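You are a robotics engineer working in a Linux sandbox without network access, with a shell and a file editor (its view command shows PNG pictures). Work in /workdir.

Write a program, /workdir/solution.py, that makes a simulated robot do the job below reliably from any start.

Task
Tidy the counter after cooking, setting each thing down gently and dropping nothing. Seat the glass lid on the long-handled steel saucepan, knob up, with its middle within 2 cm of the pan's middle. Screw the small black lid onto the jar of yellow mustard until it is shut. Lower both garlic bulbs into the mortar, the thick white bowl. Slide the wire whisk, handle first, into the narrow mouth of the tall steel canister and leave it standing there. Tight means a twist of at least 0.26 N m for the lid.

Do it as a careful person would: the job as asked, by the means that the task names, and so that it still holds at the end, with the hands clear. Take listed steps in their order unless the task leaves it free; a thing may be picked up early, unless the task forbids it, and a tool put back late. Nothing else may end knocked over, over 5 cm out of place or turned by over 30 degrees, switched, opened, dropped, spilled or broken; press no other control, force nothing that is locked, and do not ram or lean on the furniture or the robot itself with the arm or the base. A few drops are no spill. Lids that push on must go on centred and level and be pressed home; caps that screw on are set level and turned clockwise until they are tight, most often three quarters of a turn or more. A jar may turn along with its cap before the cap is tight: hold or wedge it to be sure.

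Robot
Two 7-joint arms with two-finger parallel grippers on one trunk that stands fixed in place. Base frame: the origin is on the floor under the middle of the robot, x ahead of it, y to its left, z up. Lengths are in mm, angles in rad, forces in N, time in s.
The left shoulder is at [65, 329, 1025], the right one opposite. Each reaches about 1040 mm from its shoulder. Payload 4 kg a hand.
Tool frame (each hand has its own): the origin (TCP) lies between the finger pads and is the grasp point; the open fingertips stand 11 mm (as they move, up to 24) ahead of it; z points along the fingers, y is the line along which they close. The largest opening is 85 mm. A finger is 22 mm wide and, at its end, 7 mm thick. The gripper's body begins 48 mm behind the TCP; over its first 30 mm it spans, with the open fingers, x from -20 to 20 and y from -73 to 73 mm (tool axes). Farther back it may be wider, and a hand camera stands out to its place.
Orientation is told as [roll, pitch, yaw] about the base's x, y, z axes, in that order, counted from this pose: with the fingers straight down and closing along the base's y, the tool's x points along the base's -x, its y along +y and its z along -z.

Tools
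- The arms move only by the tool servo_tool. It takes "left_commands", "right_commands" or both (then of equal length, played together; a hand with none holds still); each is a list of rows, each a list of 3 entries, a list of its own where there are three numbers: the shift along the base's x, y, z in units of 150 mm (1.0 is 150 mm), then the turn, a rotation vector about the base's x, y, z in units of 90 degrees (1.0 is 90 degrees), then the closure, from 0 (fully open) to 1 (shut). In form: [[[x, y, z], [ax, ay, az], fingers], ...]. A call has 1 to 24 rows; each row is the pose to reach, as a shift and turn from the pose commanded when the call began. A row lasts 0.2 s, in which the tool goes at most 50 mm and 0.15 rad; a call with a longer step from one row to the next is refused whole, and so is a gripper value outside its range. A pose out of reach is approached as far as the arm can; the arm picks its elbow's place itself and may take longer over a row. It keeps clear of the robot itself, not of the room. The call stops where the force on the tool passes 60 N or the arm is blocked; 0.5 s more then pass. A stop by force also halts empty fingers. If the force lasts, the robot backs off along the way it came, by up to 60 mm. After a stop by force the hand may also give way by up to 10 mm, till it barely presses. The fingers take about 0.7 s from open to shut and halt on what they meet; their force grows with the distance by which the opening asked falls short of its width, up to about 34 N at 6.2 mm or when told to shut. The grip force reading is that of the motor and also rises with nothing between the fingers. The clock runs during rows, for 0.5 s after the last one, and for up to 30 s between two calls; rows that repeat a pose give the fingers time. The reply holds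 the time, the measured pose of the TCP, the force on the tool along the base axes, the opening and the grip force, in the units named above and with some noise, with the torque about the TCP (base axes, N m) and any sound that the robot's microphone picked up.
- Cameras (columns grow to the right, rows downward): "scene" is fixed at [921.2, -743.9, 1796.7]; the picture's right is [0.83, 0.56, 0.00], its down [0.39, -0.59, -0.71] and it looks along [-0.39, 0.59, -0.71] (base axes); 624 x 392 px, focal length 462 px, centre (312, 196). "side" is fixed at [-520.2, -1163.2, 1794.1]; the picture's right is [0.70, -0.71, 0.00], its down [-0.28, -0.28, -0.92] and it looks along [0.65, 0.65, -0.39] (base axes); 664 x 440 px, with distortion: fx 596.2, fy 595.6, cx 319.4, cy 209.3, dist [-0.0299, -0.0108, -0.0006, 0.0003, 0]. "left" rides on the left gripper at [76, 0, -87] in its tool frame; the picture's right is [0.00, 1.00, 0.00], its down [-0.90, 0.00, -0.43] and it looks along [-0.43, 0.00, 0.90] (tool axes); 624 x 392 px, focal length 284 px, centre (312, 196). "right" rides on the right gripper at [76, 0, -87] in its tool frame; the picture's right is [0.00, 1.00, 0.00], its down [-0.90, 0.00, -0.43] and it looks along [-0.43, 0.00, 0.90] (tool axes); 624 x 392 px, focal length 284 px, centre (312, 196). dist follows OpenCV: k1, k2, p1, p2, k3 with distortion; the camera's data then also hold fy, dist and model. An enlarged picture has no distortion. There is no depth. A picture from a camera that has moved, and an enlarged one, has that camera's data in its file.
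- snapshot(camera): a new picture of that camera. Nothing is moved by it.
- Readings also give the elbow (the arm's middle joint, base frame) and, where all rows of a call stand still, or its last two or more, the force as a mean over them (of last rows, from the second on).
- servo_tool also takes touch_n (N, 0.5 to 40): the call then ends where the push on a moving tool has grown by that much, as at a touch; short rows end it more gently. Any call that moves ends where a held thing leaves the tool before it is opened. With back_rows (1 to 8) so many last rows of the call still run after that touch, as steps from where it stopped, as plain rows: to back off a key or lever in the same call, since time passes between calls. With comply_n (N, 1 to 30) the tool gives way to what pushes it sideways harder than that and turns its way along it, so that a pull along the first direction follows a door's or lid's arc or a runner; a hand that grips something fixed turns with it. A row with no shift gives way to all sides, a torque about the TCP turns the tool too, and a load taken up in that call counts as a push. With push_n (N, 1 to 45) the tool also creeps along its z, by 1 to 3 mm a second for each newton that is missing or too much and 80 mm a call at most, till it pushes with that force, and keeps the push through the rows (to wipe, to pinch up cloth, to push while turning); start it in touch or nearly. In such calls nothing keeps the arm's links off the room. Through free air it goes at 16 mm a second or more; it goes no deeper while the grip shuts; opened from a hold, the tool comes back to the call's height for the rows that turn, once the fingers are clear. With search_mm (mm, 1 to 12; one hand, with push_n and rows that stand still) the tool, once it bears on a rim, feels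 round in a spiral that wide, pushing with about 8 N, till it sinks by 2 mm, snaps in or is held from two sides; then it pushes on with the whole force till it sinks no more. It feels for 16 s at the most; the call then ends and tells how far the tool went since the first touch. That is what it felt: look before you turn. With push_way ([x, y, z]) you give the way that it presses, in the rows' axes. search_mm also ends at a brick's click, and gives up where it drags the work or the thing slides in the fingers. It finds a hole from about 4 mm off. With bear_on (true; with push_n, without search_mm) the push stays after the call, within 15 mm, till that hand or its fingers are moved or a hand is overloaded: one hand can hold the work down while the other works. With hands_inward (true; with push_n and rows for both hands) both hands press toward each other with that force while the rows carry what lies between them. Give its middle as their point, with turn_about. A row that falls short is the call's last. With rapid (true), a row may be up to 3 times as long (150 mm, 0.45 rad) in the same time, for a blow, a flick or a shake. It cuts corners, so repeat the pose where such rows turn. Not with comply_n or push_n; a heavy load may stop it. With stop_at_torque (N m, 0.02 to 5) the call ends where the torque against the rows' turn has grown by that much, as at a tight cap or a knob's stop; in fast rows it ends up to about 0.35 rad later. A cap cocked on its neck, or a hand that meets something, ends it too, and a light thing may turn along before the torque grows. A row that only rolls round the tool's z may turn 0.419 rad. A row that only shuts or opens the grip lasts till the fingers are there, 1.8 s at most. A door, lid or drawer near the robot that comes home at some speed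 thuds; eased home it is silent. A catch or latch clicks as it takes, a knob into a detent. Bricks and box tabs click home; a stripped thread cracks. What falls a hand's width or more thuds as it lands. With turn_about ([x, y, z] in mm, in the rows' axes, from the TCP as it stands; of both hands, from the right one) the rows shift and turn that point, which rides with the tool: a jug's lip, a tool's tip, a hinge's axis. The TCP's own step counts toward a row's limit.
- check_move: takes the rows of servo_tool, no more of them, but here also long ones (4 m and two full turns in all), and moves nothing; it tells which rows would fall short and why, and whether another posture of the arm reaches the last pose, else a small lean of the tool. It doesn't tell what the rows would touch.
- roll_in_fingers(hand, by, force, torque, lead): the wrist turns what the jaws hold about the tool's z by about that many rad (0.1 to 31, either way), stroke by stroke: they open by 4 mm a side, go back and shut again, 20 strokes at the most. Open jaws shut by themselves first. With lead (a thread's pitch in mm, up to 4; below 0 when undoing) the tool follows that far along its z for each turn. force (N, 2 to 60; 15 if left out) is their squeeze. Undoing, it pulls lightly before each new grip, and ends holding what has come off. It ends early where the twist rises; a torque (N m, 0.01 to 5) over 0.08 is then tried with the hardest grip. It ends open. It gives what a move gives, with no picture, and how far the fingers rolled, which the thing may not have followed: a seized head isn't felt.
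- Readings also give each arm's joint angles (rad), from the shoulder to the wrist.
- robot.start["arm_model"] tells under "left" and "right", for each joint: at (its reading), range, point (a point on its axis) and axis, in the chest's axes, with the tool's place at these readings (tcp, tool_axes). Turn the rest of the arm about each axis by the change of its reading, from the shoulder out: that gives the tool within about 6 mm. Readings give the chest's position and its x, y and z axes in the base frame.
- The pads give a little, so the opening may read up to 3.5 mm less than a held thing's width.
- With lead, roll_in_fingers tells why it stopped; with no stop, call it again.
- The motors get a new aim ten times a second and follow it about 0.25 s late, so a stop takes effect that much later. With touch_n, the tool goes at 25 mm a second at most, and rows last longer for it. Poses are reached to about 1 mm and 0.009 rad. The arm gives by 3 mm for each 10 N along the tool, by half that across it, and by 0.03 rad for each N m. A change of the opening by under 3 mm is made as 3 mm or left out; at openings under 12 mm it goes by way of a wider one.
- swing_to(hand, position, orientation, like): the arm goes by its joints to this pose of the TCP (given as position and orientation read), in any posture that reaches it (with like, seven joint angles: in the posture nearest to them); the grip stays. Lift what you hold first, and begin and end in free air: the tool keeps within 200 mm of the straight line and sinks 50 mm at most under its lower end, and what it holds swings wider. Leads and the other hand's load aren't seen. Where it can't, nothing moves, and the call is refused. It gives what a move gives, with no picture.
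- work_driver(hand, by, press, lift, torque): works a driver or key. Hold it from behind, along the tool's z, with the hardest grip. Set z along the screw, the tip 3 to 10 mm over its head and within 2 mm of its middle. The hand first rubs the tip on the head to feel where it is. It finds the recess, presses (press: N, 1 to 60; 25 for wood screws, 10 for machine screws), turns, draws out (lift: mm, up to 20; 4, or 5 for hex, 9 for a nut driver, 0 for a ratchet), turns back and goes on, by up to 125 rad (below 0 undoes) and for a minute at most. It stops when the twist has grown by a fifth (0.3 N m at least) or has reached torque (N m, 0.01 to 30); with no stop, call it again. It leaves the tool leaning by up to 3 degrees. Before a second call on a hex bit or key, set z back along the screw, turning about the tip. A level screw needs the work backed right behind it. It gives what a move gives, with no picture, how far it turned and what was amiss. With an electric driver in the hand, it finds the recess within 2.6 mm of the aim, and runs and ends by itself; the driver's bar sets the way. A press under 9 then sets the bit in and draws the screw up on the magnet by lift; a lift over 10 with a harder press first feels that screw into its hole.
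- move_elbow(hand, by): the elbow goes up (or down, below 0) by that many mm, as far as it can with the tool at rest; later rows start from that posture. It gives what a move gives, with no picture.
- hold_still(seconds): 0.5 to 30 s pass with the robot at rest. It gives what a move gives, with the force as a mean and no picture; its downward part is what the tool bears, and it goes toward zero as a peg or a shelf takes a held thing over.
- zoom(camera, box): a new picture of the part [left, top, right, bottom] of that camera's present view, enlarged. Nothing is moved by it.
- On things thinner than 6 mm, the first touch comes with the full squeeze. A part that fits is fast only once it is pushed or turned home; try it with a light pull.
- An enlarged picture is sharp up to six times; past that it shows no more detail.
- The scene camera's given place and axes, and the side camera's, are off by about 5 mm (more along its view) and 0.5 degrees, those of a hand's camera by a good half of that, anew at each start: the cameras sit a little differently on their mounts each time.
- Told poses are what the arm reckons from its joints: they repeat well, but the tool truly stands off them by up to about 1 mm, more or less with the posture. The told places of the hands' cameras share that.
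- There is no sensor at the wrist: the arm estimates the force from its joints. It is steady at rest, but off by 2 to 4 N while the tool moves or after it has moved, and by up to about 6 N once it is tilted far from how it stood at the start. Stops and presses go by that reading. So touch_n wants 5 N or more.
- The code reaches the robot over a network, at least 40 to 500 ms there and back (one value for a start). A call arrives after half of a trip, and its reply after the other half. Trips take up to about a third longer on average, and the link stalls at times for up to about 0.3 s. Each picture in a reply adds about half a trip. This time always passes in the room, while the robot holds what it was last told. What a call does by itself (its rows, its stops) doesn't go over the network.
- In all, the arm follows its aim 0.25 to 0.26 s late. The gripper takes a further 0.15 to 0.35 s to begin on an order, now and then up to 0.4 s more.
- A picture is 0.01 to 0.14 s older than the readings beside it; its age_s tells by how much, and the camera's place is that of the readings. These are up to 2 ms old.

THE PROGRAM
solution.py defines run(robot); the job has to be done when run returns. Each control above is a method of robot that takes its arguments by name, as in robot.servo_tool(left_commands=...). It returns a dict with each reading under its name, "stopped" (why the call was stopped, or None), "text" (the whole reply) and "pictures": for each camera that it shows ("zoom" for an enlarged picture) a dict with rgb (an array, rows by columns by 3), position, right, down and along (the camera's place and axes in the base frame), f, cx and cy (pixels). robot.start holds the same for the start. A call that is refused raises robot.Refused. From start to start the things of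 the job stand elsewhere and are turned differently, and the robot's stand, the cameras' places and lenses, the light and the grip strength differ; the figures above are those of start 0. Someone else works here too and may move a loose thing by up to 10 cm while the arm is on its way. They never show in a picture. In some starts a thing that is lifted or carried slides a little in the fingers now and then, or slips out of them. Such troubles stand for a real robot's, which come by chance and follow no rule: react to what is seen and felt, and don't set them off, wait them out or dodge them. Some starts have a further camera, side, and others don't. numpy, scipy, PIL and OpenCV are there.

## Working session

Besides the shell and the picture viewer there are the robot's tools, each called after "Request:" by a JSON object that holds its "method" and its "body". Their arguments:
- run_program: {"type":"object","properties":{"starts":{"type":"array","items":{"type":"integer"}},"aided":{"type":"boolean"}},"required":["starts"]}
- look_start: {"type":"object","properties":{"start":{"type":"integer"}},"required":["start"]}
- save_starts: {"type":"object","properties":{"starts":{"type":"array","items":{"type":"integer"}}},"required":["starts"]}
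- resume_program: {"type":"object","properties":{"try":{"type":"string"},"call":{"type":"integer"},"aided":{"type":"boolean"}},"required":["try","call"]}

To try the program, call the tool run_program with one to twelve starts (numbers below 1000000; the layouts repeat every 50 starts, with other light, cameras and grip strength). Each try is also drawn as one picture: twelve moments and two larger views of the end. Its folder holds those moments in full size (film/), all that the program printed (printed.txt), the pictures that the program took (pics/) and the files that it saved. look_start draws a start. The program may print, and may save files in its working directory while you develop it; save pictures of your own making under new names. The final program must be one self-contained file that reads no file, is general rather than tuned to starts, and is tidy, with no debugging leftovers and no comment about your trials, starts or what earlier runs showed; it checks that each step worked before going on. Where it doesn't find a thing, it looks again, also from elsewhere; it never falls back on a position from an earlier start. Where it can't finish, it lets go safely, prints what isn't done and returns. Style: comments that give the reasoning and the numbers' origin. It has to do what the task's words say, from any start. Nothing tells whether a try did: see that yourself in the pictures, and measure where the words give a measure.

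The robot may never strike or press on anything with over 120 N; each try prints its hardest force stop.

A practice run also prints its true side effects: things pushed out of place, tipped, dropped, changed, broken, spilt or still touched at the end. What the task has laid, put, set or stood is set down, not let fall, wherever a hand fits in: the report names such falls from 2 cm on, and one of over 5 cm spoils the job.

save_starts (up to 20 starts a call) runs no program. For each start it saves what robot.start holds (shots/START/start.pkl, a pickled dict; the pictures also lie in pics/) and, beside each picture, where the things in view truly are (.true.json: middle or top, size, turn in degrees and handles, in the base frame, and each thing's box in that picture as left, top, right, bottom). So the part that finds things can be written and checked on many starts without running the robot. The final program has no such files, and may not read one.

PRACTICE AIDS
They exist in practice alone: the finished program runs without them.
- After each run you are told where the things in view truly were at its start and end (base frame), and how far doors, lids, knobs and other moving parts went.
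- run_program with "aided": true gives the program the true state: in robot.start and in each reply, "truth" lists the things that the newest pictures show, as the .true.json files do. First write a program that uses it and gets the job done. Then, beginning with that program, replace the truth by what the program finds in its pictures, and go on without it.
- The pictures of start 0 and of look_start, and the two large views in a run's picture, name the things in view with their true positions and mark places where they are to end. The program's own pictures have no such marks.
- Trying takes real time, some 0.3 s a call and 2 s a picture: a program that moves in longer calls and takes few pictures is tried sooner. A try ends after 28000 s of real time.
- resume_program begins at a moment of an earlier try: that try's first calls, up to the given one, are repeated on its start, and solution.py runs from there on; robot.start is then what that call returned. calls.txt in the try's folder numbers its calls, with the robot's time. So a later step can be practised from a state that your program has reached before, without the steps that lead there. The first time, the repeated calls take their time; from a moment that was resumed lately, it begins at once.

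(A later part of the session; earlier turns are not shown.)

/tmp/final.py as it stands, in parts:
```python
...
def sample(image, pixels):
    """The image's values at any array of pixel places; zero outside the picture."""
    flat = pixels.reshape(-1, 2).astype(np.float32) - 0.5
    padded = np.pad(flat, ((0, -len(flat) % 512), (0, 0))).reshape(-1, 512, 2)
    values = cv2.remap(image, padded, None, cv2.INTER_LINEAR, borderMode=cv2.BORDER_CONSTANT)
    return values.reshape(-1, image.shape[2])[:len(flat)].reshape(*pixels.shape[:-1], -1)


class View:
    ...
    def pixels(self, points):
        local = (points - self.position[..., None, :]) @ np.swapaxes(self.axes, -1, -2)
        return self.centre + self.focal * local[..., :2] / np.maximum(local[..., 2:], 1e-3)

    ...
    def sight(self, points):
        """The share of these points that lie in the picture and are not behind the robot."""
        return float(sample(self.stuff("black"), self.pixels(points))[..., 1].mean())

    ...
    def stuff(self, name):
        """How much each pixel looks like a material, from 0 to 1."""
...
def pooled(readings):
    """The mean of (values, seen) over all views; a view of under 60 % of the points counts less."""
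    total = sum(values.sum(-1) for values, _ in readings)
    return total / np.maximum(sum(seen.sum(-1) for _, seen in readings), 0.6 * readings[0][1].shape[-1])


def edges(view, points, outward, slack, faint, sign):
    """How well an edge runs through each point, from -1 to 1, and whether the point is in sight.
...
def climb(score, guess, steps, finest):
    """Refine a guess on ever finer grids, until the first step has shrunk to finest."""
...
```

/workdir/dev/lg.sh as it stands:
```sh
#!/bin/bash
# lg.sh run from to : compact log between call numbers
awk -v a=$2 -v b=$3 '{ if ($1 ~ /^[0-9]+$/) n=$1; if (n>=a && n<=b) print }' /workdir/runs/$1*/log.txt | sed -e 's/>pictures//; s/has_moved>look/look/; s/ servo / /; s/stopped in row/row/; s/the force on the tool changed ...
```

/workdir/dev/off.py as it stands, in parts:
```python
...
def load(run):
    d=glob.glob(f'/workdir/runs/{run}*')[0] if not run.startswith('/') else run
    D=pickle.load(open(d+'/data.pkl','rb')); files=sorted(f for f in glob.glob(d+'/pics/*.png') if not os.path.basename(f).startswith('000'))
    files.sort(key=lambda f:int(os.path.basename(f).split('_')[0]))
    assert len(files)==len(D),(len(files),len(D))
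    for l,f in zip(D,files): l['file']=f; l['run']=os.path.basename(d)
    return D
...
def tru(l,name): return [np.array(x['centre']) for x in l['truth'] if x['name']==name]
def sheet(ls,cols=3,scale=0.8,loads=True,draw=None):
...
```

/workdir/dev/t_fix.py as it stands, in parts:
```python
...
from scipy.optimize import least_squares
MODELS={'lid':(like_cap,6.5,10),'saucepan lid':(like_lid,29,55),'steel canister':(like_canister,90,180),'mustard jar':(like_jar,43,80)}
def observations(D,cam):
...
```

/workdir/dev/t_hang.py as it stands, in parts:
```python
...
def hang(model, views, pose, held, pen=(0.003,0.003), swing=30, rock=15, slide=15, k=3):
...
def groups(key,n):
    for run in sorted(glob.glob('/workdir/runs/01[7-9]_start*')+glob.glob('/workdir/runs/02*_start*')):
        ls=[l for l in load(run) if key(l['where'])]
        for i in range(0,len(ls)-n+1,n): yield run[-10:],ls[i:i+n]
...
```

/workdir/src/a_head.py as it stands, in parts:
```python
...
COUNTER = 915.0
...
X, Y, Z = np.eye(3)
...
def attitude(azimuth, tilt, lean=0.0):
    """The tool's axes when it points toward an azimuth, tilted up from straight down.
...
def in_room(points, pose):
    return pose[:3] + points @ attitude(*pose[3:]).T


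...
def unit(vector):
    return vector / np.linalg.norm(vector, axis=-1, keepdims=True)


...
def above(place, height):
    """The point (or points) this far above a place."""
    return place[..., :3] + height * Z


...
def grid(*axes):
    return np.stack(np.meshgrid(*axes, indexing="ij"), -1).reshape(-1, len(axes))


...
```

```bash
cd /workdir && cat dev/t_hang.py; cat > /tmp/a.py <<'E'
exec(open('dev/off.py').read())
D=load('017_start0')
ls=[l for l in D if 'whisk' in l['where']]
for l in ls: print(l['n'],l['cam'],l['where'])
ls=[l for l in D if 'whisk_stands' in l['where']]
sheet(ls,cols=2,scale=1.2)
E
python3 /tmp/a.py; dev/lg.sh 017_start0 0 9999 200 | tail -60
```

```text
exec(open('/workdir/dev/off.py').read())
def hang(model, views, pose, held, pen=(0.003,0.003), swing=30, rock=15, slide=15, k=3):
    foot, axis = held
    def slid(rows):
        turns = Rotation.from_rotvec(rows[:, :2] @ [Y, unit(np.cross(Y, axis))], degrees=True)
        return 10 * Z + turns.apply(foot - 10 * Z) + rows[:, 2:] @ [X, Z], turns.apply(axis)
    def score(rows, step):
        feet, axes = slid(rows)
        upright = [view.upright(in_room(feet, pose), axes @ attitude(*pose[3:]).T) for view in views]
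        return model(upright, np.zeros_like(feet), max(k * step, 1.5)) - np.linalg.norm(rows*[pen[0],pen[0],pen[1],pen[1]], axis=1)
    coarse = grid(np.arange(-swing, swing+.1, 1.5), np.arange(-rock, rock+.1, 1.5), *[np.linspace(-slide, slide, 7)] * 2)
    scores = np.concatenate([score(part, 1.5) for part in np.array_split(coarse, 10)])
    best, value = climb(score, coarse[np.argmax(scores)], [1, 1, slide/6, slide/6], 0.1)
    return value, tuple(part[0] for part in slid(best[None])), best
def groups(key,n):
    for run in sorted(glob.glob('/workdir/runs/01[7-9]_start*')+glob.glob('/workdir/runs/02*_start*')):
        ls=[l for l in load(run) if key(l['where'])]
        for i in range(0,len(ls)-n+1,n): yield run[-10:],ls[i:i+n]
if __name__=='__main__':
  for run,ls in groups(lambda w:'seat_cap' in w,2):
    pose=ls[0]['arms']['left']['pose']; t=tru(ls[1],'lid')[0]; V=[view(l,False) for l in ls]; held=(np.array([0,0,23.]),Z@attitude(*pose[3:]))
    out=[]
    for vs,kw in ((V,dict(pen=(0.006,0.003),swing=15,rock=6,slide=6)),(V[1:],dict(pen=(0.006,0.003),swing=15,rock=6,slide=6)),(V[1:],dict(pen=(0.006,0.006)))):
        s,h,b=hang(like_cap,vs,pose,held,**kw); out.append(f"{s:.2f} {b.round(0)} e{(in_room(h[0]+6.5*h[1],pose)-t).round(1)}")
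    print(run,' | '.join(out))
222 right sheathe_whisk>insert_whisk>views>pictures
226 left sheathe_whisk>insert_whisk>views>pictures
229 left sheathe_whisk>insert_whisk>views>pictures
235 left sheathe_whisk>insert_whisk>views>pictures
242 left sheathe_whisk>whisk_stands>views>pictures
286 left sheathe_whisk>whisk_stands>views>pictures
227 t463 L sheathe_whisk>insert_whisk>travel [580.8 -247.8 1250.4 -80.2 52.0 0.1] w85.0 F[-0 -1 1] q[0.4 0.9 -1.1 0.4 0.4 1.2 0.5]   
229 PIC left sheathe_whisk>insert_whisk>views [('whisk', '[-56 -0 1]', 2)]
   HANG like_whisk 0.66 [-207.4 0.0 -31.3] [0.983 -0.002 0.182] -> [-203.8 -5.8 -20.0] [0.990 0.025 0.139] tilt 3.1 centre [621.5 -457.8 1277.6] [([623.0, -459.0, 1280.0], 2)]
231 PIC left look>views 
       toaster[858 -363]1.00 canister[620 -461]0.89[0.5 1.2]
232 t469 R sheathe_whisk>insert_whisk>move [614.0 -466.7 1319.1 39.8 97.7 -1.1] w32.8 F[4 -5 -1] q[-1.5 1.0 -1.6 1.5 -0.7 0.6 1.7]   ('[-56 -0 2]', 2) 
233 t473 R sheathe_whisk>insert_whisk>feel>creep [614.8 -467.2 1269.7 40.4 98.3 -1.6] w32.8 F[4 -7 -2] q[-1.5 1.1 -1.6 1.6 -0.7 0.6 1.8]   ('[-57 -0 2]', 2) 
235 PIC left sheathe_whisk>insert_whisk>views [('whisk', '[-56 -0 2]', 2)]
236 t478 R sheathe_whisk>insert_whisk>move [614.5 -466.7 1149.7 40.4 97.8 -1.5] w32.8 F[3 -6 1] q[-1.5 1.4 -1.5 1.7 -0.6 0.5 2.0]   ('[-56 -1 2]', 2) 
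237 t483 R sheathe_whisk>insert_whisk>feel>creep [614.2 -466.4 1121.3 39.9 98.0 -1.6] w32.8 F[4 -5 0] q[-1.5 1.4 -1.5 1.8 -0.6 0.5 2.0] STOP row 19 (right hand): touch
238 t484 R sheathe_whisk>insert_whisk>release>open_to [614.4 -466.9 1121.3 39.9 98.2 -1.2] w85.0 F[4 -5 -1] q[-1.5 1.4 -1.5 1.8 -0.6 0.5 2.0]   ('[-56 3 -0]', 1) 
239 t486 R sheathe_whisk>insert_whisk>release>move [553.8 -517.7 1110.1 39.9 98.2 -1.2] w85.0 F[6 -4 0] q[-1.7 1.4 -1.5 1.8 -0.5 0.7 2.0]   
240 t489 L sheathe_whisk>whisk_stands>travel [501.5 -253.4 1271.8 -60.2 52.1 -0.2] w85.0 F[-1 -1 -0] q[0.5 0.6 -0.8 0.9 0.5 0.9 -0.1]   
242 PIC left sheathe_whisk>whisk_stands>views 
   TROUBLE ('the whisk is not seen in the canister',) sheathe_whisk>_ti
244 t497 L let_go>park>travel [435.8 362.5 1284.3 -4.8 42.9 0.2] w85.0 F[-0 -1 -2] q[-0.4 -0.3 -0.0 1.6 -0.3 1.2 0.4]   
245 t499 L let_go>park>travel [430.1 419.2 1285.3 0.0 42.1 0.1] w85.0 F[0 -1 -2] q[-0.4 -0.3 0.1 1.6 -0.3 1.2 0.5]   
246 t500 L let_go>park>open_to [430.0 419.0 1285.4 0.0 42.2 0.1] w85.0 F[0 -1 -2] q[-0.4 -0.3 0.1 1.6 -0.3 1.2 0.5]   
248 t506 R let_go>park>travel [430.0 -419.6 1284.9 0.2 41.9 -0.4] w85.0 F[1 -4 -3] q[-2.9 0.3 -2.7 1.6 -0.1 1.2 0.3]   
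249 t507 R let_go>park>open_to [429.8 -419.7 1285.0 0.3 41.9 -0.4] w85.0 F[1 -4 -3] q[-2.9 0.3 -2.7 1.6 -0.1 1.2 0.3]   
250 t510 L survey>travel [480.1 230.0 1289.6 0.1 48.7 0.2] w85.0 F[-1 1 -1] q[-0.5 -0.3 -0.6 1.6 -0.1 1.0 -0.1]   
252 PIC left survey 
253 t515 L survey>travel [480.0 -10.0 1289.8 -10.0 49.1 -0.1] w85.0 F[-0 -0 -2] q[-1.2 -0.3 -1.7 1.3 -0.0 1.0 -0.4]   
255 PIC left survey 
256 t522 L survey>travel>park>travel [430.0 419.9 1285.2 0.1 41.9 0.2] w85.0 F[0 -0 -1] q[-0.3 -0.3 0.1 1.6 -0.3 1.2 0.5]   
257 t522 L survey>travel>park>open_to [429.9 419.8 1285.2 0.1 41.9 0.2] w85.0 F[0 -1 -1] q[-0.3 -0.3 0.1 1.6 -0.3 1.2 0.5]   
258 t526 R survey>travel [480.0 -189.9 1289.9 9.7 48.8 0.2] w85.0 F[1 -4 -1] q[-2.2 0.2 -2.8 1.6 0.4 1.0 -0.5]   
260 PIC right survey 
261 t530 R survey>travel [479.8 -430.1 1290.2 0.3 49.1 0.2] w85.0 F[2 -1 -0] q[-2.2 0.5 -2.3 1.6 0.4 1.0 -0.1]   
263 PIC right survey 
264 t537 R inspect>travel>park>travel [429.9 -420.5 1285.4 -0.3 42.0 -0.2] w85.0 F[1 -2 -2] q[-2.2 0.5 -2.4 1.6 0.4 1.2 -0.1]   
265 t538 R inspect>travel>park>open_to [430.1 -420.4 1285.4 -0.3 42.0 -0.2] w85.0 F[2 -2 -2] q[-2.2 0.5 -2.4 1.6 0.4 1.2 -0.1]   
266 t542 L survey>inspect>travel [711.4 182.9 1185.6 -12.5 25.3 -0.2] w85.0 F[-1 0 0] q[0.1 0.6 -0.2 0.7 0.2 1.4 -0.1]   
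268 PIC left look>views 
       saucepan[768 172]0.74[-2.0 1.5] jar[648 90]0.57[-2.5 -0.0]
269 t548 L inspect>travel>park>travel [430.6 420.7 1284.9 -0.3 41.8 0.2] w85.0 F[1 -0 -2] q[-0.4 -0.3 0.1 1.6 -0.3 1.2 0.5]   
270 t549 L inspect>travel>park>open_to [430.7 420.7 1284.8 -0.3 41.8 0.2] w85.0 F[1 -0 -1] q[-0.4 -0.3 0.1 1.6 -0.3 1.2 0.5]   
271 t555 R survey>inspect>travel [783.6 -64.5 1120.2 20.0 35.1 0.1] w85.0 F[-2 -3 -1] q[-2.6 -0.8 -2.3 0.7 -0.8 1.2 0.3]   
273 PIC right look>views 
       
275 PIC right look>views 
       
   TROUBLE ('the mortar is not where it seemed to be',) survey>inspect>has_moved>_ti
276 t562 R survey>inspect>travel [815.9 -270.0 1134.5 4.8 30.0 -0.1] w85.0 F[2 -1 -1] q[-2.9 -0.9 -2.2 0.5 -0.8 1.4 0.2]   
278 PIC right look>views 
       toaster[863 -358]1.00
280 PIC right look>views 
       toaster[863 -358]1.00
   TROUBLE ('the whisk is not where it seemed to be',) survey>inspect>has_moved>_ti
   SURVEY edge 498.0 [('toaster', '[863 -358 915]', 1.0), ('saucepan', '[768 172 915]', 0.0), ('canister', '[620 -462 915]', 0.0), ('jar', '[648 90 915]', 0.0), ('mortar', None, 0.34), ('whisk', None,
281 t570 R whisk_stands>travel>park>travel [430.0 -420.3 1284.8 0.2 42.0 -0.1] w85.0 F[1 -1 -1] q[-2.4 0.4 -2.5 1.6 0.3 1.2 -0.0]   
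282 t571 R whisk_stands>travel>park>open_to [430.2 -420.2 1284.8 0.2 42.0 -0.1] w85.0 F[1 -1 -1] q[-2.4 0.4 -2.5 1.6 0.3 1.2 -0.0]   
283 t576 L sheathe_whisk>whisk_stands>travel [495.3 -199.3 1272.6 -54.6 51.1 -0.3] w85.0 F[-0 -1 1] q[0.4 0.4 -0.8 1.1 0.4 0.9 -0.2]   
284 t578 L sheathe_whisk>whisk_stands>travel [500.8 -255.5 1271.0 -59.7 51.7 0.0] w85.0 F[-0 -0 1] q[0.5 0.6 -0.8 0.9 0.5 0.9 -0.1]   
286 PIC left sheathe_whisk>whisk_stands>views 
   TROUBLE ('the whisk is not seen in the canister',) sheathe_whisk>_ti
288 t586 L let_go>park>travel [436.0 362.5 1284.5 -5.3 43.3 -0.3] w85.0 F[1 -1 -3] q[-0.4 -0.3 -0.0 1.6 -0.3 1.2 0.5]   
289 t588 L let_go>park>travel [429.9 419.6 1285.2 -0.5 42.6 -0.2] w85.0 F[-0 -1 -1] q[-0.4 -0.3 0.1 1.6 -0.3 1.2 0.5]   
290 t589 L let_go>park>open_to [429.8 419.4 1285.3 -0.4 42.6 -0.1] w85.0 F[-0 -1 -1] q[-0.4 -0.3 0.1 1.6 -0.3 1.2 0.5]   
cpu 33.319820428
```

View /tmp/m1.png

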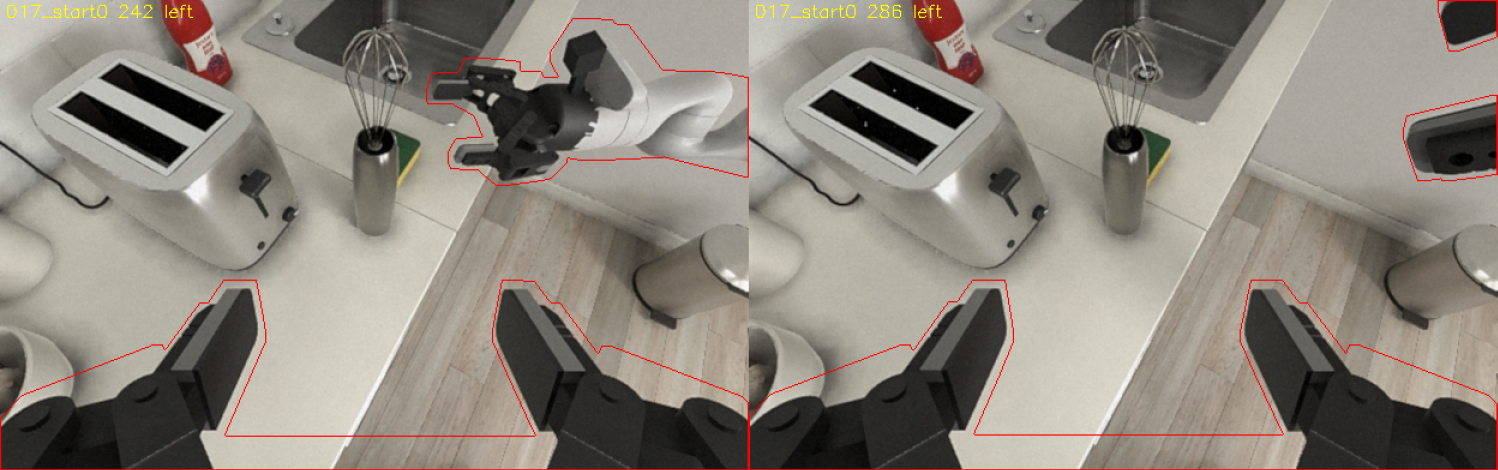

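```bash
cd /workdir && cat > dev/t_stand.py <<'E'
exec(open('dev/off.py').read())
profile = np.array([[172, 5.5], [187, 9.5], [202, 13.5], [217, 17.5], [232, 21.5], [247, 25.3],[262, 27.5], [274, 24.5], [285, 16], [291, 7]])
def wires(views,butts,ways,slack,sign,lo,hi,faint,inset=0):
    st=np.linspace(lo,hi,10); pr=np.stack([st,np.interp(st,*profile.T)],1); slope=np.gradient(pr,axis=0); slope/=np.linalg.norm(slope,axis=1,keepdims=True)
    out=[]
    for view in views:
        side=unit(np.cross(ways,butts+150*ways-view.position))[:,None]; side=np.concatenate([side,-side],1)[:,:,None]
        pts=butts[:,None,None]+pr[:,:1]*ways[:,None,None]+(pr[:,1:]+0.4*slack+0.5-inset)*side
        o=np.broadcast_to(slope[:,:1]*side-slope[:,1:]*ways[:,None,None],pts.shape)
        out.append(edges(view,pts.reshape(len(butts),-1,3),o.reshape(len(butts),-1,3),slack,faint,sign))
    return pooled(out)
def stands(views,place,**kw):
    def score(rows,slack):
        butts=above(place,3)+rows[:,:2]@[X,Y]; mouths=above(place,180)+rows[:,2:]@[X,Y]
        return wires(views,butts,unit(mouths-butts),max(slack,2),**kw)
    coarse=grid(*[np.arange(-16,17,4.0)]*4)
    return climb(score,coarse[np.argmax(score(coarse,4))],[2]*4,1)[1]
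if __name__=='__main__':
  for run in sorted(glob.glob('/workdir/runs/01[5-9]_start*')+glob.glob('/workdir/runs/0[2-9]*_start*')):
    try: D=load(run)
    except Exception as e: continue
    for l in D:
        if l['cam']=='left' and ('whisk_stands' in l['where'] or 'insert_whisk>has_moved' in l['where']):
            c=tru(l,'steel canister'); w=[x for x in l['truth'] if x['name']=='whisk']
            if not c: continue
            p=np.array([*c[0][:2],COUNTER]); V=[view(l)]
            print(run[-11:],l['n'],l['where'][-30:],w and (w[0]['centre']),[round(stands(V,p,**kw),2) for kw in (dict(sign=1,lo=172,hi=291,faint=0.02),dict(sign=1,lo=190,hi=250,faint=0.03),dict(sign=1,lo=190,hi=250,faint=0.06),dict(sign=0,lo=190,hi=280,faint=0.06),dict(sign=0,lo=190,hi=250,faint=0.06))])
E
python3 dev/t_stand.py
```

```text
/017_start0 242 sk>whisk_stands>views>pictures [623.0, -466.0, 1066.0] [0.49, 0.81, 0.72, 0.64, 0.7]
/017_start0 286 sk>whisk_stands>views>pictures [623.0, -466.0, 1066.0] [0.62, 0.75, 0.68, 0.6, 0.76]
```

```bash
cd /workdir && cat > /tmp/a.py <<'E'
exec(open('dev/t_stand.py').read().split("if __name__")[0])
KW=(dict(sign=1,lo=172,hi=291,faint=0.02),dict(sign=1,lo=190,hi=250,faint=0.03),dict(sign=1,lo=190,hi=250,faint=0.06),dict(sign=0,lo=190,hi=280,faint=0.06),dict(sign=0,lo=190,hi=250,faint=0.06))
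for run in sorted(glob.glob('/workdir/runs/01[5-9]_start*')):
    try: D=load(run)
    except Exception as e: print(run,e); continue
    n=0
    for l in D:
        c=tru(l,'steel canister'); w=[x for x in l['truth'] if x['name']=='whisk']
        if not c: continue
        p=np.array([*c[0][:2],COUNTER]); 
        d=np.linalg.norm(np.array(l['pic']['position'])-above(p,230))
        if d>420: continue
        V=[view(l)]
        if V[0].sight(above(p[None],np.array([[190],[220],[280]])))<0.9: continue
        n+=1
        if n>6 and not (w and w[0]['centre'][2]>1000): continue
        print(run[-11:],l['n'],l['cam'],l['where'][-30:],round(d),w and (w[0]['centre']),[round(stands(V,p,**kw),2) for kw in KW])
E
python3 /tmp/a.py
```

```text
/015_start0 16 right survey>pictures 293 [698.0, -173.0, 932.0] [0.41, 0.5, 0.43, 0.39, 0.42]
/015_start0 63 right survey>pictures 261 [698.0, -173.0, 932.0] [0.74, 0.74, 0.62, 0.44, 0.58]
/015_start0 120 right survey>pictures 279 [698.0, -173.0, 932.0] [0.47, 0.49, 0.45, 0.27, 0.4]
/015_start0 192 right survey>pictures 293 [698.0, -173.0, 932.0] [0.54, 0.53, 0.47, 0.29, 0.4]
/015_start0 248 right survey>pictures 261 [698.0, -173.0, 932.0] [0.74, 0.76, 0.64, 0.43, 0.51]
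/015_start0 300 right survey>pictures 280 [698.0, -173.0, 932.0] [0.5, 0.49, 0.45, 0.29, 0.39]
/015_start0 407 left sheathe_whisk>pictures 325 [621.0, -462.0, 1066.0] [0.56, 0.76, 0.67, 0.68, 0.63]
/015_start0 408 right sheathe_whisk>pictures 186 [621.0, -462.0, 1066.0] [0.71, 0.88, 0.79, 0.79, 0.77]
/016_start0 16 right survey>pictures 292 [698.0, -173.0, 932.0] [0.58, 0.54, 0.43, 0.32, 0.42]
/016_start0 57 right survey>pictures 300 [698.0, -173.0, 932.0] [0.76, 0.84, 0.7, 0.54, 0.62]
/016_start0 175 right survey>pictures 302 [698.0, -173.0, 932.0] [0.53, 0.42, 0.49, 0.44, 0.48]
/016_start0 217 right survey>pictures 293 [698.0, -173.0, 932.0] [0.64, 0.5, 0.48, 0.48, 0.42]
/016_start0 350 left sheathe_whisk>pictures 325 [625.0, -468.0, 1066.0] [0.78, 0.86, 0.75, 0.64, 0.62]
/016_start0 351 right sheathe_whisk>pictures 175 [625.0, -468.0, 1066.0] [0.7, 0.74, 0.65, 0.77, 0.78]
/016_start1 16 right survey>pictures 294 [748.0, -123.0, 932.0] [0.51, 0.59, 0.54, 0.4, 0.42]
/016_start1 176 right survey>pictures 282 [748.0, -123.0, 932.0] [0.77, 0.69, 0.59, 0.42, 0.47]
/016_start4 13 right survey>pictures 317 [698.0, -73.0, 932.0] [0.8, 0.71, 0.65, 0.46, 0.38]
/016_start4 16 right survey>pictures 287 [698.0, -73.0, 932.0] [0.61, 0.56, 0.48, 0.39, 0.4]
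/016_start9 16 right survey>pictures 265 [648.0, -73.0, 932.0] [0.63, 0.63, 0.51, 0.43, 0.47]
/016_start9 194 right survey>pictures 266 [648.0, -73.0, 932.0] [0.66, 0.64, 0.51, 0.51, 0.5]
/016_start9 295 right sheathe_whisk>pictures 181 [511.0, -313.0, 1066.0] [0.56, 0.59, 0.53, 0.73, 0.74]
/017_start0 16 right survey>pictures 292 [698.0, -173.0, 932.0] [0.66, 0.58, 0.43, 0.29, 0.43]
/017_start0 194 right survey>pictures 300 [698.0, -173.0, 932.0] [0.77, 0.84, 0.68, 0.51, 0.61]
/017_start0 231 left has_moved>look>views>pictures 325 [623.0, -459.0, 1280.0] [0.56, 0.48, 0.43, 0.49, 0.53]
/017_start0 242 left sk>whisk_stands>views>pictures 355 [623.0, -466.0, 1066.0] [0.49, 0.81, 0.72, 0.64, 0.7]
/017_start0 263 right survey>pictures 303 [623.0, -466.0, 1066.0] [0.57, 0.58, 0.54, 0.46, 0.52]
/017_start0 286 left sk>whisk_stands>views>pictures 353 [623.0, -466.0, 1066.0] [0.62, 0.75, 0.68, 0.6, 0.76]
/017_start1 16 right survey>pictures 294 [748.0, -123.0, 932.0] [0.57, 0.58, 0.52, 0.43, 0.43]
/017_start1 136 right survey>pictures 281 [748.0, -123.0, 932.0] [0.74, 0.65, 0.6, 0.43, 0.48]
/017_start1 296 right survey>pictures 375 [748.0, -123.0, 932.0] [0.32, 0.37, 0.38, 0.17, 0.28]
/017_start1 299 right survey>pictures 322 [748.0, -123.0, 932.0] [0.77, 0.7, 0.61, 0.49, 0.4]
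/017_start1 329 right survey>pictures 294 [748.0, -123.0, 932.0] [0.53, 0.59, 0.53, 0.5, 0.48]
/017_start4 13 right survey>pictures 317 [698.0, -73.0, 932.0] [0.78, 0.71, 0.62, 0.41, 0.43]
/017_start4 16 right survey>pictures 287 [698.0, -73.0, 932.0] [0.43, 0.58, 0.47, 0.38, 0.42]
/017_start4 134 right survey>pictures 342 [698.0, -73.0, 932.0] [0.71, 0.76, 0.65, 0.49, 0.41]
/017_start4 137 right survey>pictures 263 [698.0, -73.0, 932.0] [0.6, 0.66, 0.58, 0.43, 0.49]
/017_start4 258 left survey>pictures 416 [698.0, -73.0, 932.0] [0.3, 0.21, 0.17, 0.14, 0.43]
/017_start4 263 right survey>pictures 313 [698.0, -73.0, 932.0] [0.47, 0.49, 0.53, 0.44, 0.53]
/017_start4 410 left has_moved>look>views>pictures 327 [606.0, -296.0, 1268.0] [0.59, 0.66, 0.58, 0.4, 0.49]
/017_start9 16 right survey>pictures 266 [648.0, -73.0, 932.0] [0.66, 0.63, 0.52, 0.42, 0.47]
```

```bash
cd /workdir && cat > /tmp/a.py <<'E'
exec(open('dev/off.py').read())
from scipy.signal import find_peaks
def count(view,place,prom):
    side=unit(np.cross(Z,place-view.position))
    lines=above(place,np.arange(205,246,5.)[:,None,None])+np.arange(-45,45,0.5)[:,None]*side
    light=sample(view.stuff('light'),view.pixels(lines))[...,0]
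    return float(np.median([len(find_peaks(-row,prominence=prom,width=(0,10))[0]) for row in light]))
for run in sorted(glob.glob('/workdir/runs/01[5-9]_start*')):
    try: D=load(run)
    except Exception as e: print(run,e); continue
    n=0
    for l in D:
        c=tru(l,'steel canister'); w=[x for x in l['truth'] if x['name']=='whisk']
        if not c: continue
        p=np.array([*c[0][:2],COUNTER]); 
        d=np.linalg.norm(np.array(l['pic']['position'])-above(p,230))
        if d>420: continue
        V=[view(l)]
        if V[0].sight(above(p[None],np.array([[190],[220],[280]])))<0.9: continue
        n+=1
        print(run[-11:],l['n'],l['cam'],round(d),w and (w[0]['centre'][2]),[count(V[0],p,pr) for pr in (0.03,0.05,0.08)],end=' | ' if n%2 else '\n')
E
python3 /tmp/a.py
```

```text
/015_start0 16 right 293 932.0 [1.0, 0.0, 0.0] | /015_start0 63 right 261 932.0 [1.0, 1.0, 1.0]
/015_start0 120 right 279 932.0 [2.0, 2.0, 0.0] | /015_start0 192 right 293 932.0 [1.0, 0.0, 0.0]
/015_start0 248 right 261 932.0 [1.0, 1.0, 0.0] | /015_start0 300 right 280 932.0 [2.0, 1.0, 0.0]
/015_start0 359 right 293 932.0 [1.0, 0.0, 0.0] | /015_start0 407 left 325 1066.0 [7.0, 6.0, 5.0]
/015_start0 408 right 186 1066.0 [7.0, 6.0, 5.0] | /016_start0 16 right 292 932.0 [1.0, 0.0, 0.0] | /016_start0 57 right 300 932.0 [1.0, 1.0, 0.0]
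/016_start0 175 right 302 932.0 [2.0, 1.0, 1.0] | /016_start0 217 right 293 932.0 [1.0, 0.0, 0.0]
/016_start0 350 left 325 1066.0 [6.0, 5.0, 5.0] | /016_start0 351 right 175 1066.0 [9.0, 9.0, 8.0]
/016_start1 16 right 294 932.0 [1.0, 1.0, 1.0] | /016_start1 176 right 282 932.0 [3.0, 2.0, 1.0]
/016_start4 13 right 317 932.0 [2.0, 1.0, 1.0] | /016_start4 16 right 287 932.0 [1.0, 1.0, 1.0]
/016_start9 16 right 265 932.0 [1.0, 0.0, 0.0] | /016_start9 194 right 266 932.0 [2.0, 1.0, 1.0]
/016_start9 295 right 181 1066.0 [8.0, 7.0, 6.0] | /017_start0 16 right 292 932.0 [1.0, 0.0, 0.0] | /017_start0 194 right 300 932.0 [1.0, 1.0, 0.0]
/017_start0 231 left 325 1280.0 [2.0, 2.0, 2.0] | /017_start0 242 left 355 1066.0 [7.0, 6.0, 5.0]
/017_start0 263 right 303 1066.0 [8.0, 6.0, 4.0] | /017_start0 286 left 353 1066.0 [7.0, 6.0, 5.0]
/017_start1 16 right 294 932.0 [2.0, 1.0, 1.0] | /017_start1 136 right 281 932.0 [4.0, 2.0, 1.0]
/017_start1 296 right 375 932.0 [0.0, 0.0, 0.0] | /017_start1 299 right 322 932.0 [2.0, 1.0, 1.0]
/017_start1 329 right 294 932.0 [2.0, 1.0, 1.0] | /017_start4 13 right 317 932.0 [2.0, 2.0, 1.0] | /017_start4 16 right 287 932.0 [1.0, 1.0, 1.0]
/017_start4 134 right 342 932.0 [1.0, 0.0, 0.0] | /017_start4 137 right 263 932.0 [1.0, 0.0, 0.0]
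/017_start4 258 left 416 932.0 [0.0, 0.0, 0.0] | /017_start4 263 right 313 932.0 [3.0, 2.0, 1.0]
/017_start4 266 right 322 932.0 [1.0, 1.0, 1.0] | /017_start4 332 right 317 932.0 [3.0, 1.0, 1.0]
/017_start4 335 right 287 932.0 [1.0, 1.0, 0.0] | /017_start4 369 right 341 932.0 [1.0, 1.0, 0.0]
/017_start4 372 right 263 932.0 [0.0, 0.0, 0.0] | /017_start4 410 left 327 1268.0 [1.0, 1.0, 0.0]
/017_start9 16 right 266 932.0 [1.0, 0.0, 0.0] | 
```

```bash
cd /workdir && cat > /tmp/a.py <<'E'
exec(open('dev/t_hang.py').read().split("if __name__")[0])
def like_handle(views, butts, slack):
    total=0
    for view in views:
        side = unit(np.cross(Z, butts - view.position))[:, None]
        line = above(butts[:, None], np.linspace(4, 150, 20)[:, None])
        for sign in (0,1):
            (one, seen), (other, _) = [edges(view, line + 7.5 * out, np.broadcast_to(out, line.shape), slack, 0.03, sign) for out in (side, -side)]
            v=np.minimum(one,other)
            total=total+pooled([(np.maximum(v,0) if sign else v,seen)])
    return total/2/len(views)
G=list(groups(lambda w:w.endswith('insert_whisk>views>pictures'),3))
for run in ('015_start0','016_start0','016_start9'):
    ls=[l for l in load(run) if l['where'].endswith('sheathe_whisk>pictures')][:3]
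    if len(ls)==3: G.append((run,[ls[2],ls[0],ls[1]]))
for pen,k in ((0.004,2),(0.005,2),(0.006,2),(0.005,3)):
    print('pen',pen,'k',k)
    for run,ls in G:
        pose=ls[0]['arms']['right']['pose']; T=[x for x in ls[1]['truth']+ls[0]['truth'] if x['name']=='whisk'][0]; t=np.array(T['centre']); V=[view(l,False) for l in ls[1:]]; ax=Z@attitude(*pose[3:]); held=(10*Z-212*ax,ax)
        s,h,b=hang(like_handle,V,pose,held,pen=(pen,pen),k=k); w=attitude(*pose[3:])@h[1]
        print(f" W  {run} {s:.2f} {b.round(0)} e{(in_room(h[0]+147*h[1],pose)-t).round(1)} tilt {np.degrees(np.arccos(w[2])):.1f} true {T['tilt']}")
    for run,ls in groups(lambda w:'seat_cap' in w,2):
        pose=ls[0]['arms']['left']['pose']; t=tru(ls[1],'lid')[0]; V=[view(l,False) for l in ls]; held=(np.array([0,0,23.]),Z@attitude(*pose[3:]))
        s,h,b=hang(like_cap,V[1:],pose,held,pen=(pen,pen),k=k); print(f" C  {run} {s:.2f} {b.round(0)} e{(in_room(h[0]+6.5*h[1],pose)-t).round(1)}")
    for run,ls in groups(lambda w:w.endswith('seat_glass_lid>views>pictures'),3):
        pose=ls[0]['arms']['left']['pose']; T=[x for x in ls[1]['truth']+ls[0]['truth'] if x['name']=='saucepan lid'][0]; t=np.array(T['centre']); V=[view(l,False) for l in ls[:2]]; ax=Z@attitude(*pose[3:]); held=(12*Z-52*ax,ax)
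        s,h,b=hang(like_band,V,pose,held,pen=(pen,pen),k=k);  w=attitude(*pose[3:])@h[1]; print(f" L  {run} {s:.2f} {b.round(0)} e{(in_room(h[0]+29*h[1],pose)-t).round(1)} tilt {np.degrees(np.arccos(w[2])):.1f} true {T['tilt']}")
E
time python3 /tmp/a.py
```

```text
pen 0.004 k 2
 W  017_start0 0.70 [ 2.  1. -1. -0.] e[ 0.7 -0.6 -8.7] tilt 2.2 true 2
 W  017_start4 0.71 [ 0.  0. -1.  0.] e[ 0.5 -0.6  3.9] tilt 0.3 true 0
 W  015_start0 0.73 [1. 0. 3. 1.] e[ 0.7 -0.6 -1.2] tilt 1.3 true 1
 W  016_start0 0.70 [ 0.  0. -4. -1.] e[ 0.5 -0.4 -7.2] tilt 0.2 true 0
 W  016_start9 0.79 [ 0.  0. -2.  2.] e[ 0.6  0.5 -2.2] tilt 0.2 true 1
 C  017_start0 0.48 [-1.  0.  1.  1.] e[ 0.4  0.2 -1.1]
 C  017_start1 0.50 [-1.  0.  2.  1.] e[ 0.3  0.4 -1.2]
 C  017_start1 0.47 [-1.  3.  0.  0.] e[-0.   0.1 -0.9]
 C  017_start4 0.55 [ 1. -1. -4.  2.] e[-0.1  0.3 -2.1]
 C  017_start9 0.45 [-1.  3.  0.  0.] e[ 0.3 -0.1 -1.1]
 L  017_start0 0.64 [-3. -0.  5.  3.] e[ 3.4 -1.3  0.6] tilt 3.3 true 0
 L  017_start1 0.71 [ 0. -0.  0.  1.] e[-0.6  0.3  0.4] tilt 0.5 true 0
 L  017_start4 0.68 [-0. -0.  0.  1.] e[ 0.8  0.4 -1.5] tilt 0.4 true 0
 L  017_start9 0.69 [ 1.  0. -1.  2.] e[ 0.1  0.1 -1.5] tilt 0.9 true 0
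pen 0.005 k 2
 W  017_start0 0.69 [ 2.  1. -1. -0.] e[ 0.7 -0.6 -8.7] tilt 2.2 true 2
 W  017_start4 0.71 [ 0.  0. -1.  0.] e[ 0.5 -0.6  3.9] tilt 0.3 true 0
 W  015_start0 0.73 [1. 0. 3. 1.] e[ 0.7 -0.6 -1.2] tilt 1.3 true 1
 W  016_start0 0.70 [ 0.  0. -4. -1.] e[ 0.5 -0.4 -7.2] tilt 0.2 true 0
 W  016_start9 0.79 [ 0.  0. -1.  1.] e[ 0.5  0.4 -2.1] tilt 0.4 true 1
 C  017_start0 0.48 [-0.  0.  0.  1.] e[ 0.2 -0.3 -0.5]
 C  017_start1 0.50 [-1.  0.  2.  1.] e[ 0.3  0.4 -1.2]
 C  017_start1 0.47 [-1.  3.  0.  0.] e[-0.   0.1 -0.9]
 C  017_start4 0.54 [ 1. -1. -4.  2.] e[-0.2  0.1 -2. ]
 C  017_start9 0.45 [-1.  3.  0.  0.] e[ 0.3 -0.1 -1.1]
 L  017_start0 0.64 [-3. -0.  5.  3.] e[ 3.4 -1.3  0.6] tilt 3.3 true 0
 L  017_start1 0.71 [ 0. -0.  0.  1.] e[-0.6  0.3  0.4] tilt 0.5 true 0
 L  017_start4 0.68 [ 0. -0. -0.  1.] e[ 0.6  0.4 -1.5] tilt 0.3 true 0
 L  017_start9 0.68 [ 1.  0. -1.  2.] e[ 0.1  0.1 -1.5] tilt 0.9 true 0
pen 0.006 k 2
 W  017_start0 0.69 [ 2.  1. -1. -0.] e[ 0.7 -0.6 -8.7] tilt 2.2 true 2
 W  017_start4 0.71 [ 0.  0. -1.  0.] e[ 0.5 -0.6  3.9] tilt 0.3 true 0
 W  015_start0 0.72 [1. 0. 3. 1.] e[ 0.7 -0.6 -1.2] tilt 1.3 true 1
 W  016_start0 0.69 [ 0.  0. -4. -1.] e[ 0.5 -0.4 -7.2] tilt 0.2 true 0
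 W  016_start9 0.78 [ 0.  0. -1.  1.] e[ 0.5  0.4 -2.1] tilt 0.4 true 1
 C  017_start0 0.48 [-0.  0.  0.  1.] e[ 0.2 -0.3 -0.5]
 C  017_start1 0.50 [-1.  0.  2.  1.] e[ 0.3  0.4 -1.2]
 C  017_start1 0.47 [-1.  3.  0.  0.] e[-0.   0.1 -0.9]
 C  017_start4 0.54 [ 1. -1. -4.  2.] e[-0.2  0.1 -2. ]
 C  017_start9 0.44 [-1.  3.  0.  0.] e[ 0.3 -0.1 -1.1]
 L  017_start0 0.63 [-3. -0.  5.  3.] e[ 3.4 -1.3  0.6] tilt 3.3 true 0
 L  017_start1 0.71 [ 0. -0.  0.  1.] e[-0.6  0.3  0.4] tilt 0.5 true 0
 L  017_start4 0.68 [ 0. -0. -0.  1.] e[ 0.6  0.4 -1.5] tilt 0.3 true 0
 L  017_start9 0.68 [ 1.  0. -1.  2.] e[ 0.1  0.1 -1.5] tilt 0.9 true 0
pen 0.005 k 3
 W  017_start0 0.69 [ 2.  1. -1. -0.] e[ 0.7 -0.6 -8.7] tilt 2.2 true 2
 W  017_start4 0.71 [ 0.  0. -1.  0.] e[ 0.5 -0.6  3.9] tilt 0.3 true 0
 W  015_start0 0.73 [1. 0. 3. 1.] e[ 0.7 -0.6 -1.2] tilt 1.3 true 1
 W  016_start0 0.70 [ 0.  0. -4. -1.] e[ 0.5 -0.4 -7.2] tilt 0.2 true 0
 W  016_start9 0.79 [ 0.  0. -1.  1.] e[ 0.5  0.4 -2.1] tilt 0.4 true 1
 C  017_start0 0.48 [-0.  0.  0.  1.] e[ 0.2 -0.3 -0.5]
 C  017_start1 0.50 [-1.  0.  2.  1.] e[ 0.3  0.4 -1.2]
 C  017_start1 0.47 [-1.  3.  0.  0.] e[-0.   0.1 -0.9]
 C  017_start4 0.55 [ 0. -1. -4.  2.] e[-0.   0.3 -2.1]
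 C  017_start9 0.45 [-1.  3.  0.  0.] e[ 0.3 -0.1 -1.1]
 L  017_start0 0.64 [-3. -0.  5.  3.] e[ 3.4 -1.3  0.6] tilt 3.3 true 0
 L  017_start1 0.71 [ 0. -0.  0.  1.] e[-0.6  0.3  0.4] tilt 0.5 true 0
 L  017_start4 0.68 [ 0. -0. -0.  1.] e[ 0.6  0.4 -1.5] tilt 0.3 true 0
 L  017_start9 0.68 [ 1.  0. -1.  2.] e[ 0.1  0.1 -1.5] tilt 0.9 true 0
real	0m54.669s
user	0m54.769s
sys	0m0.911s
```

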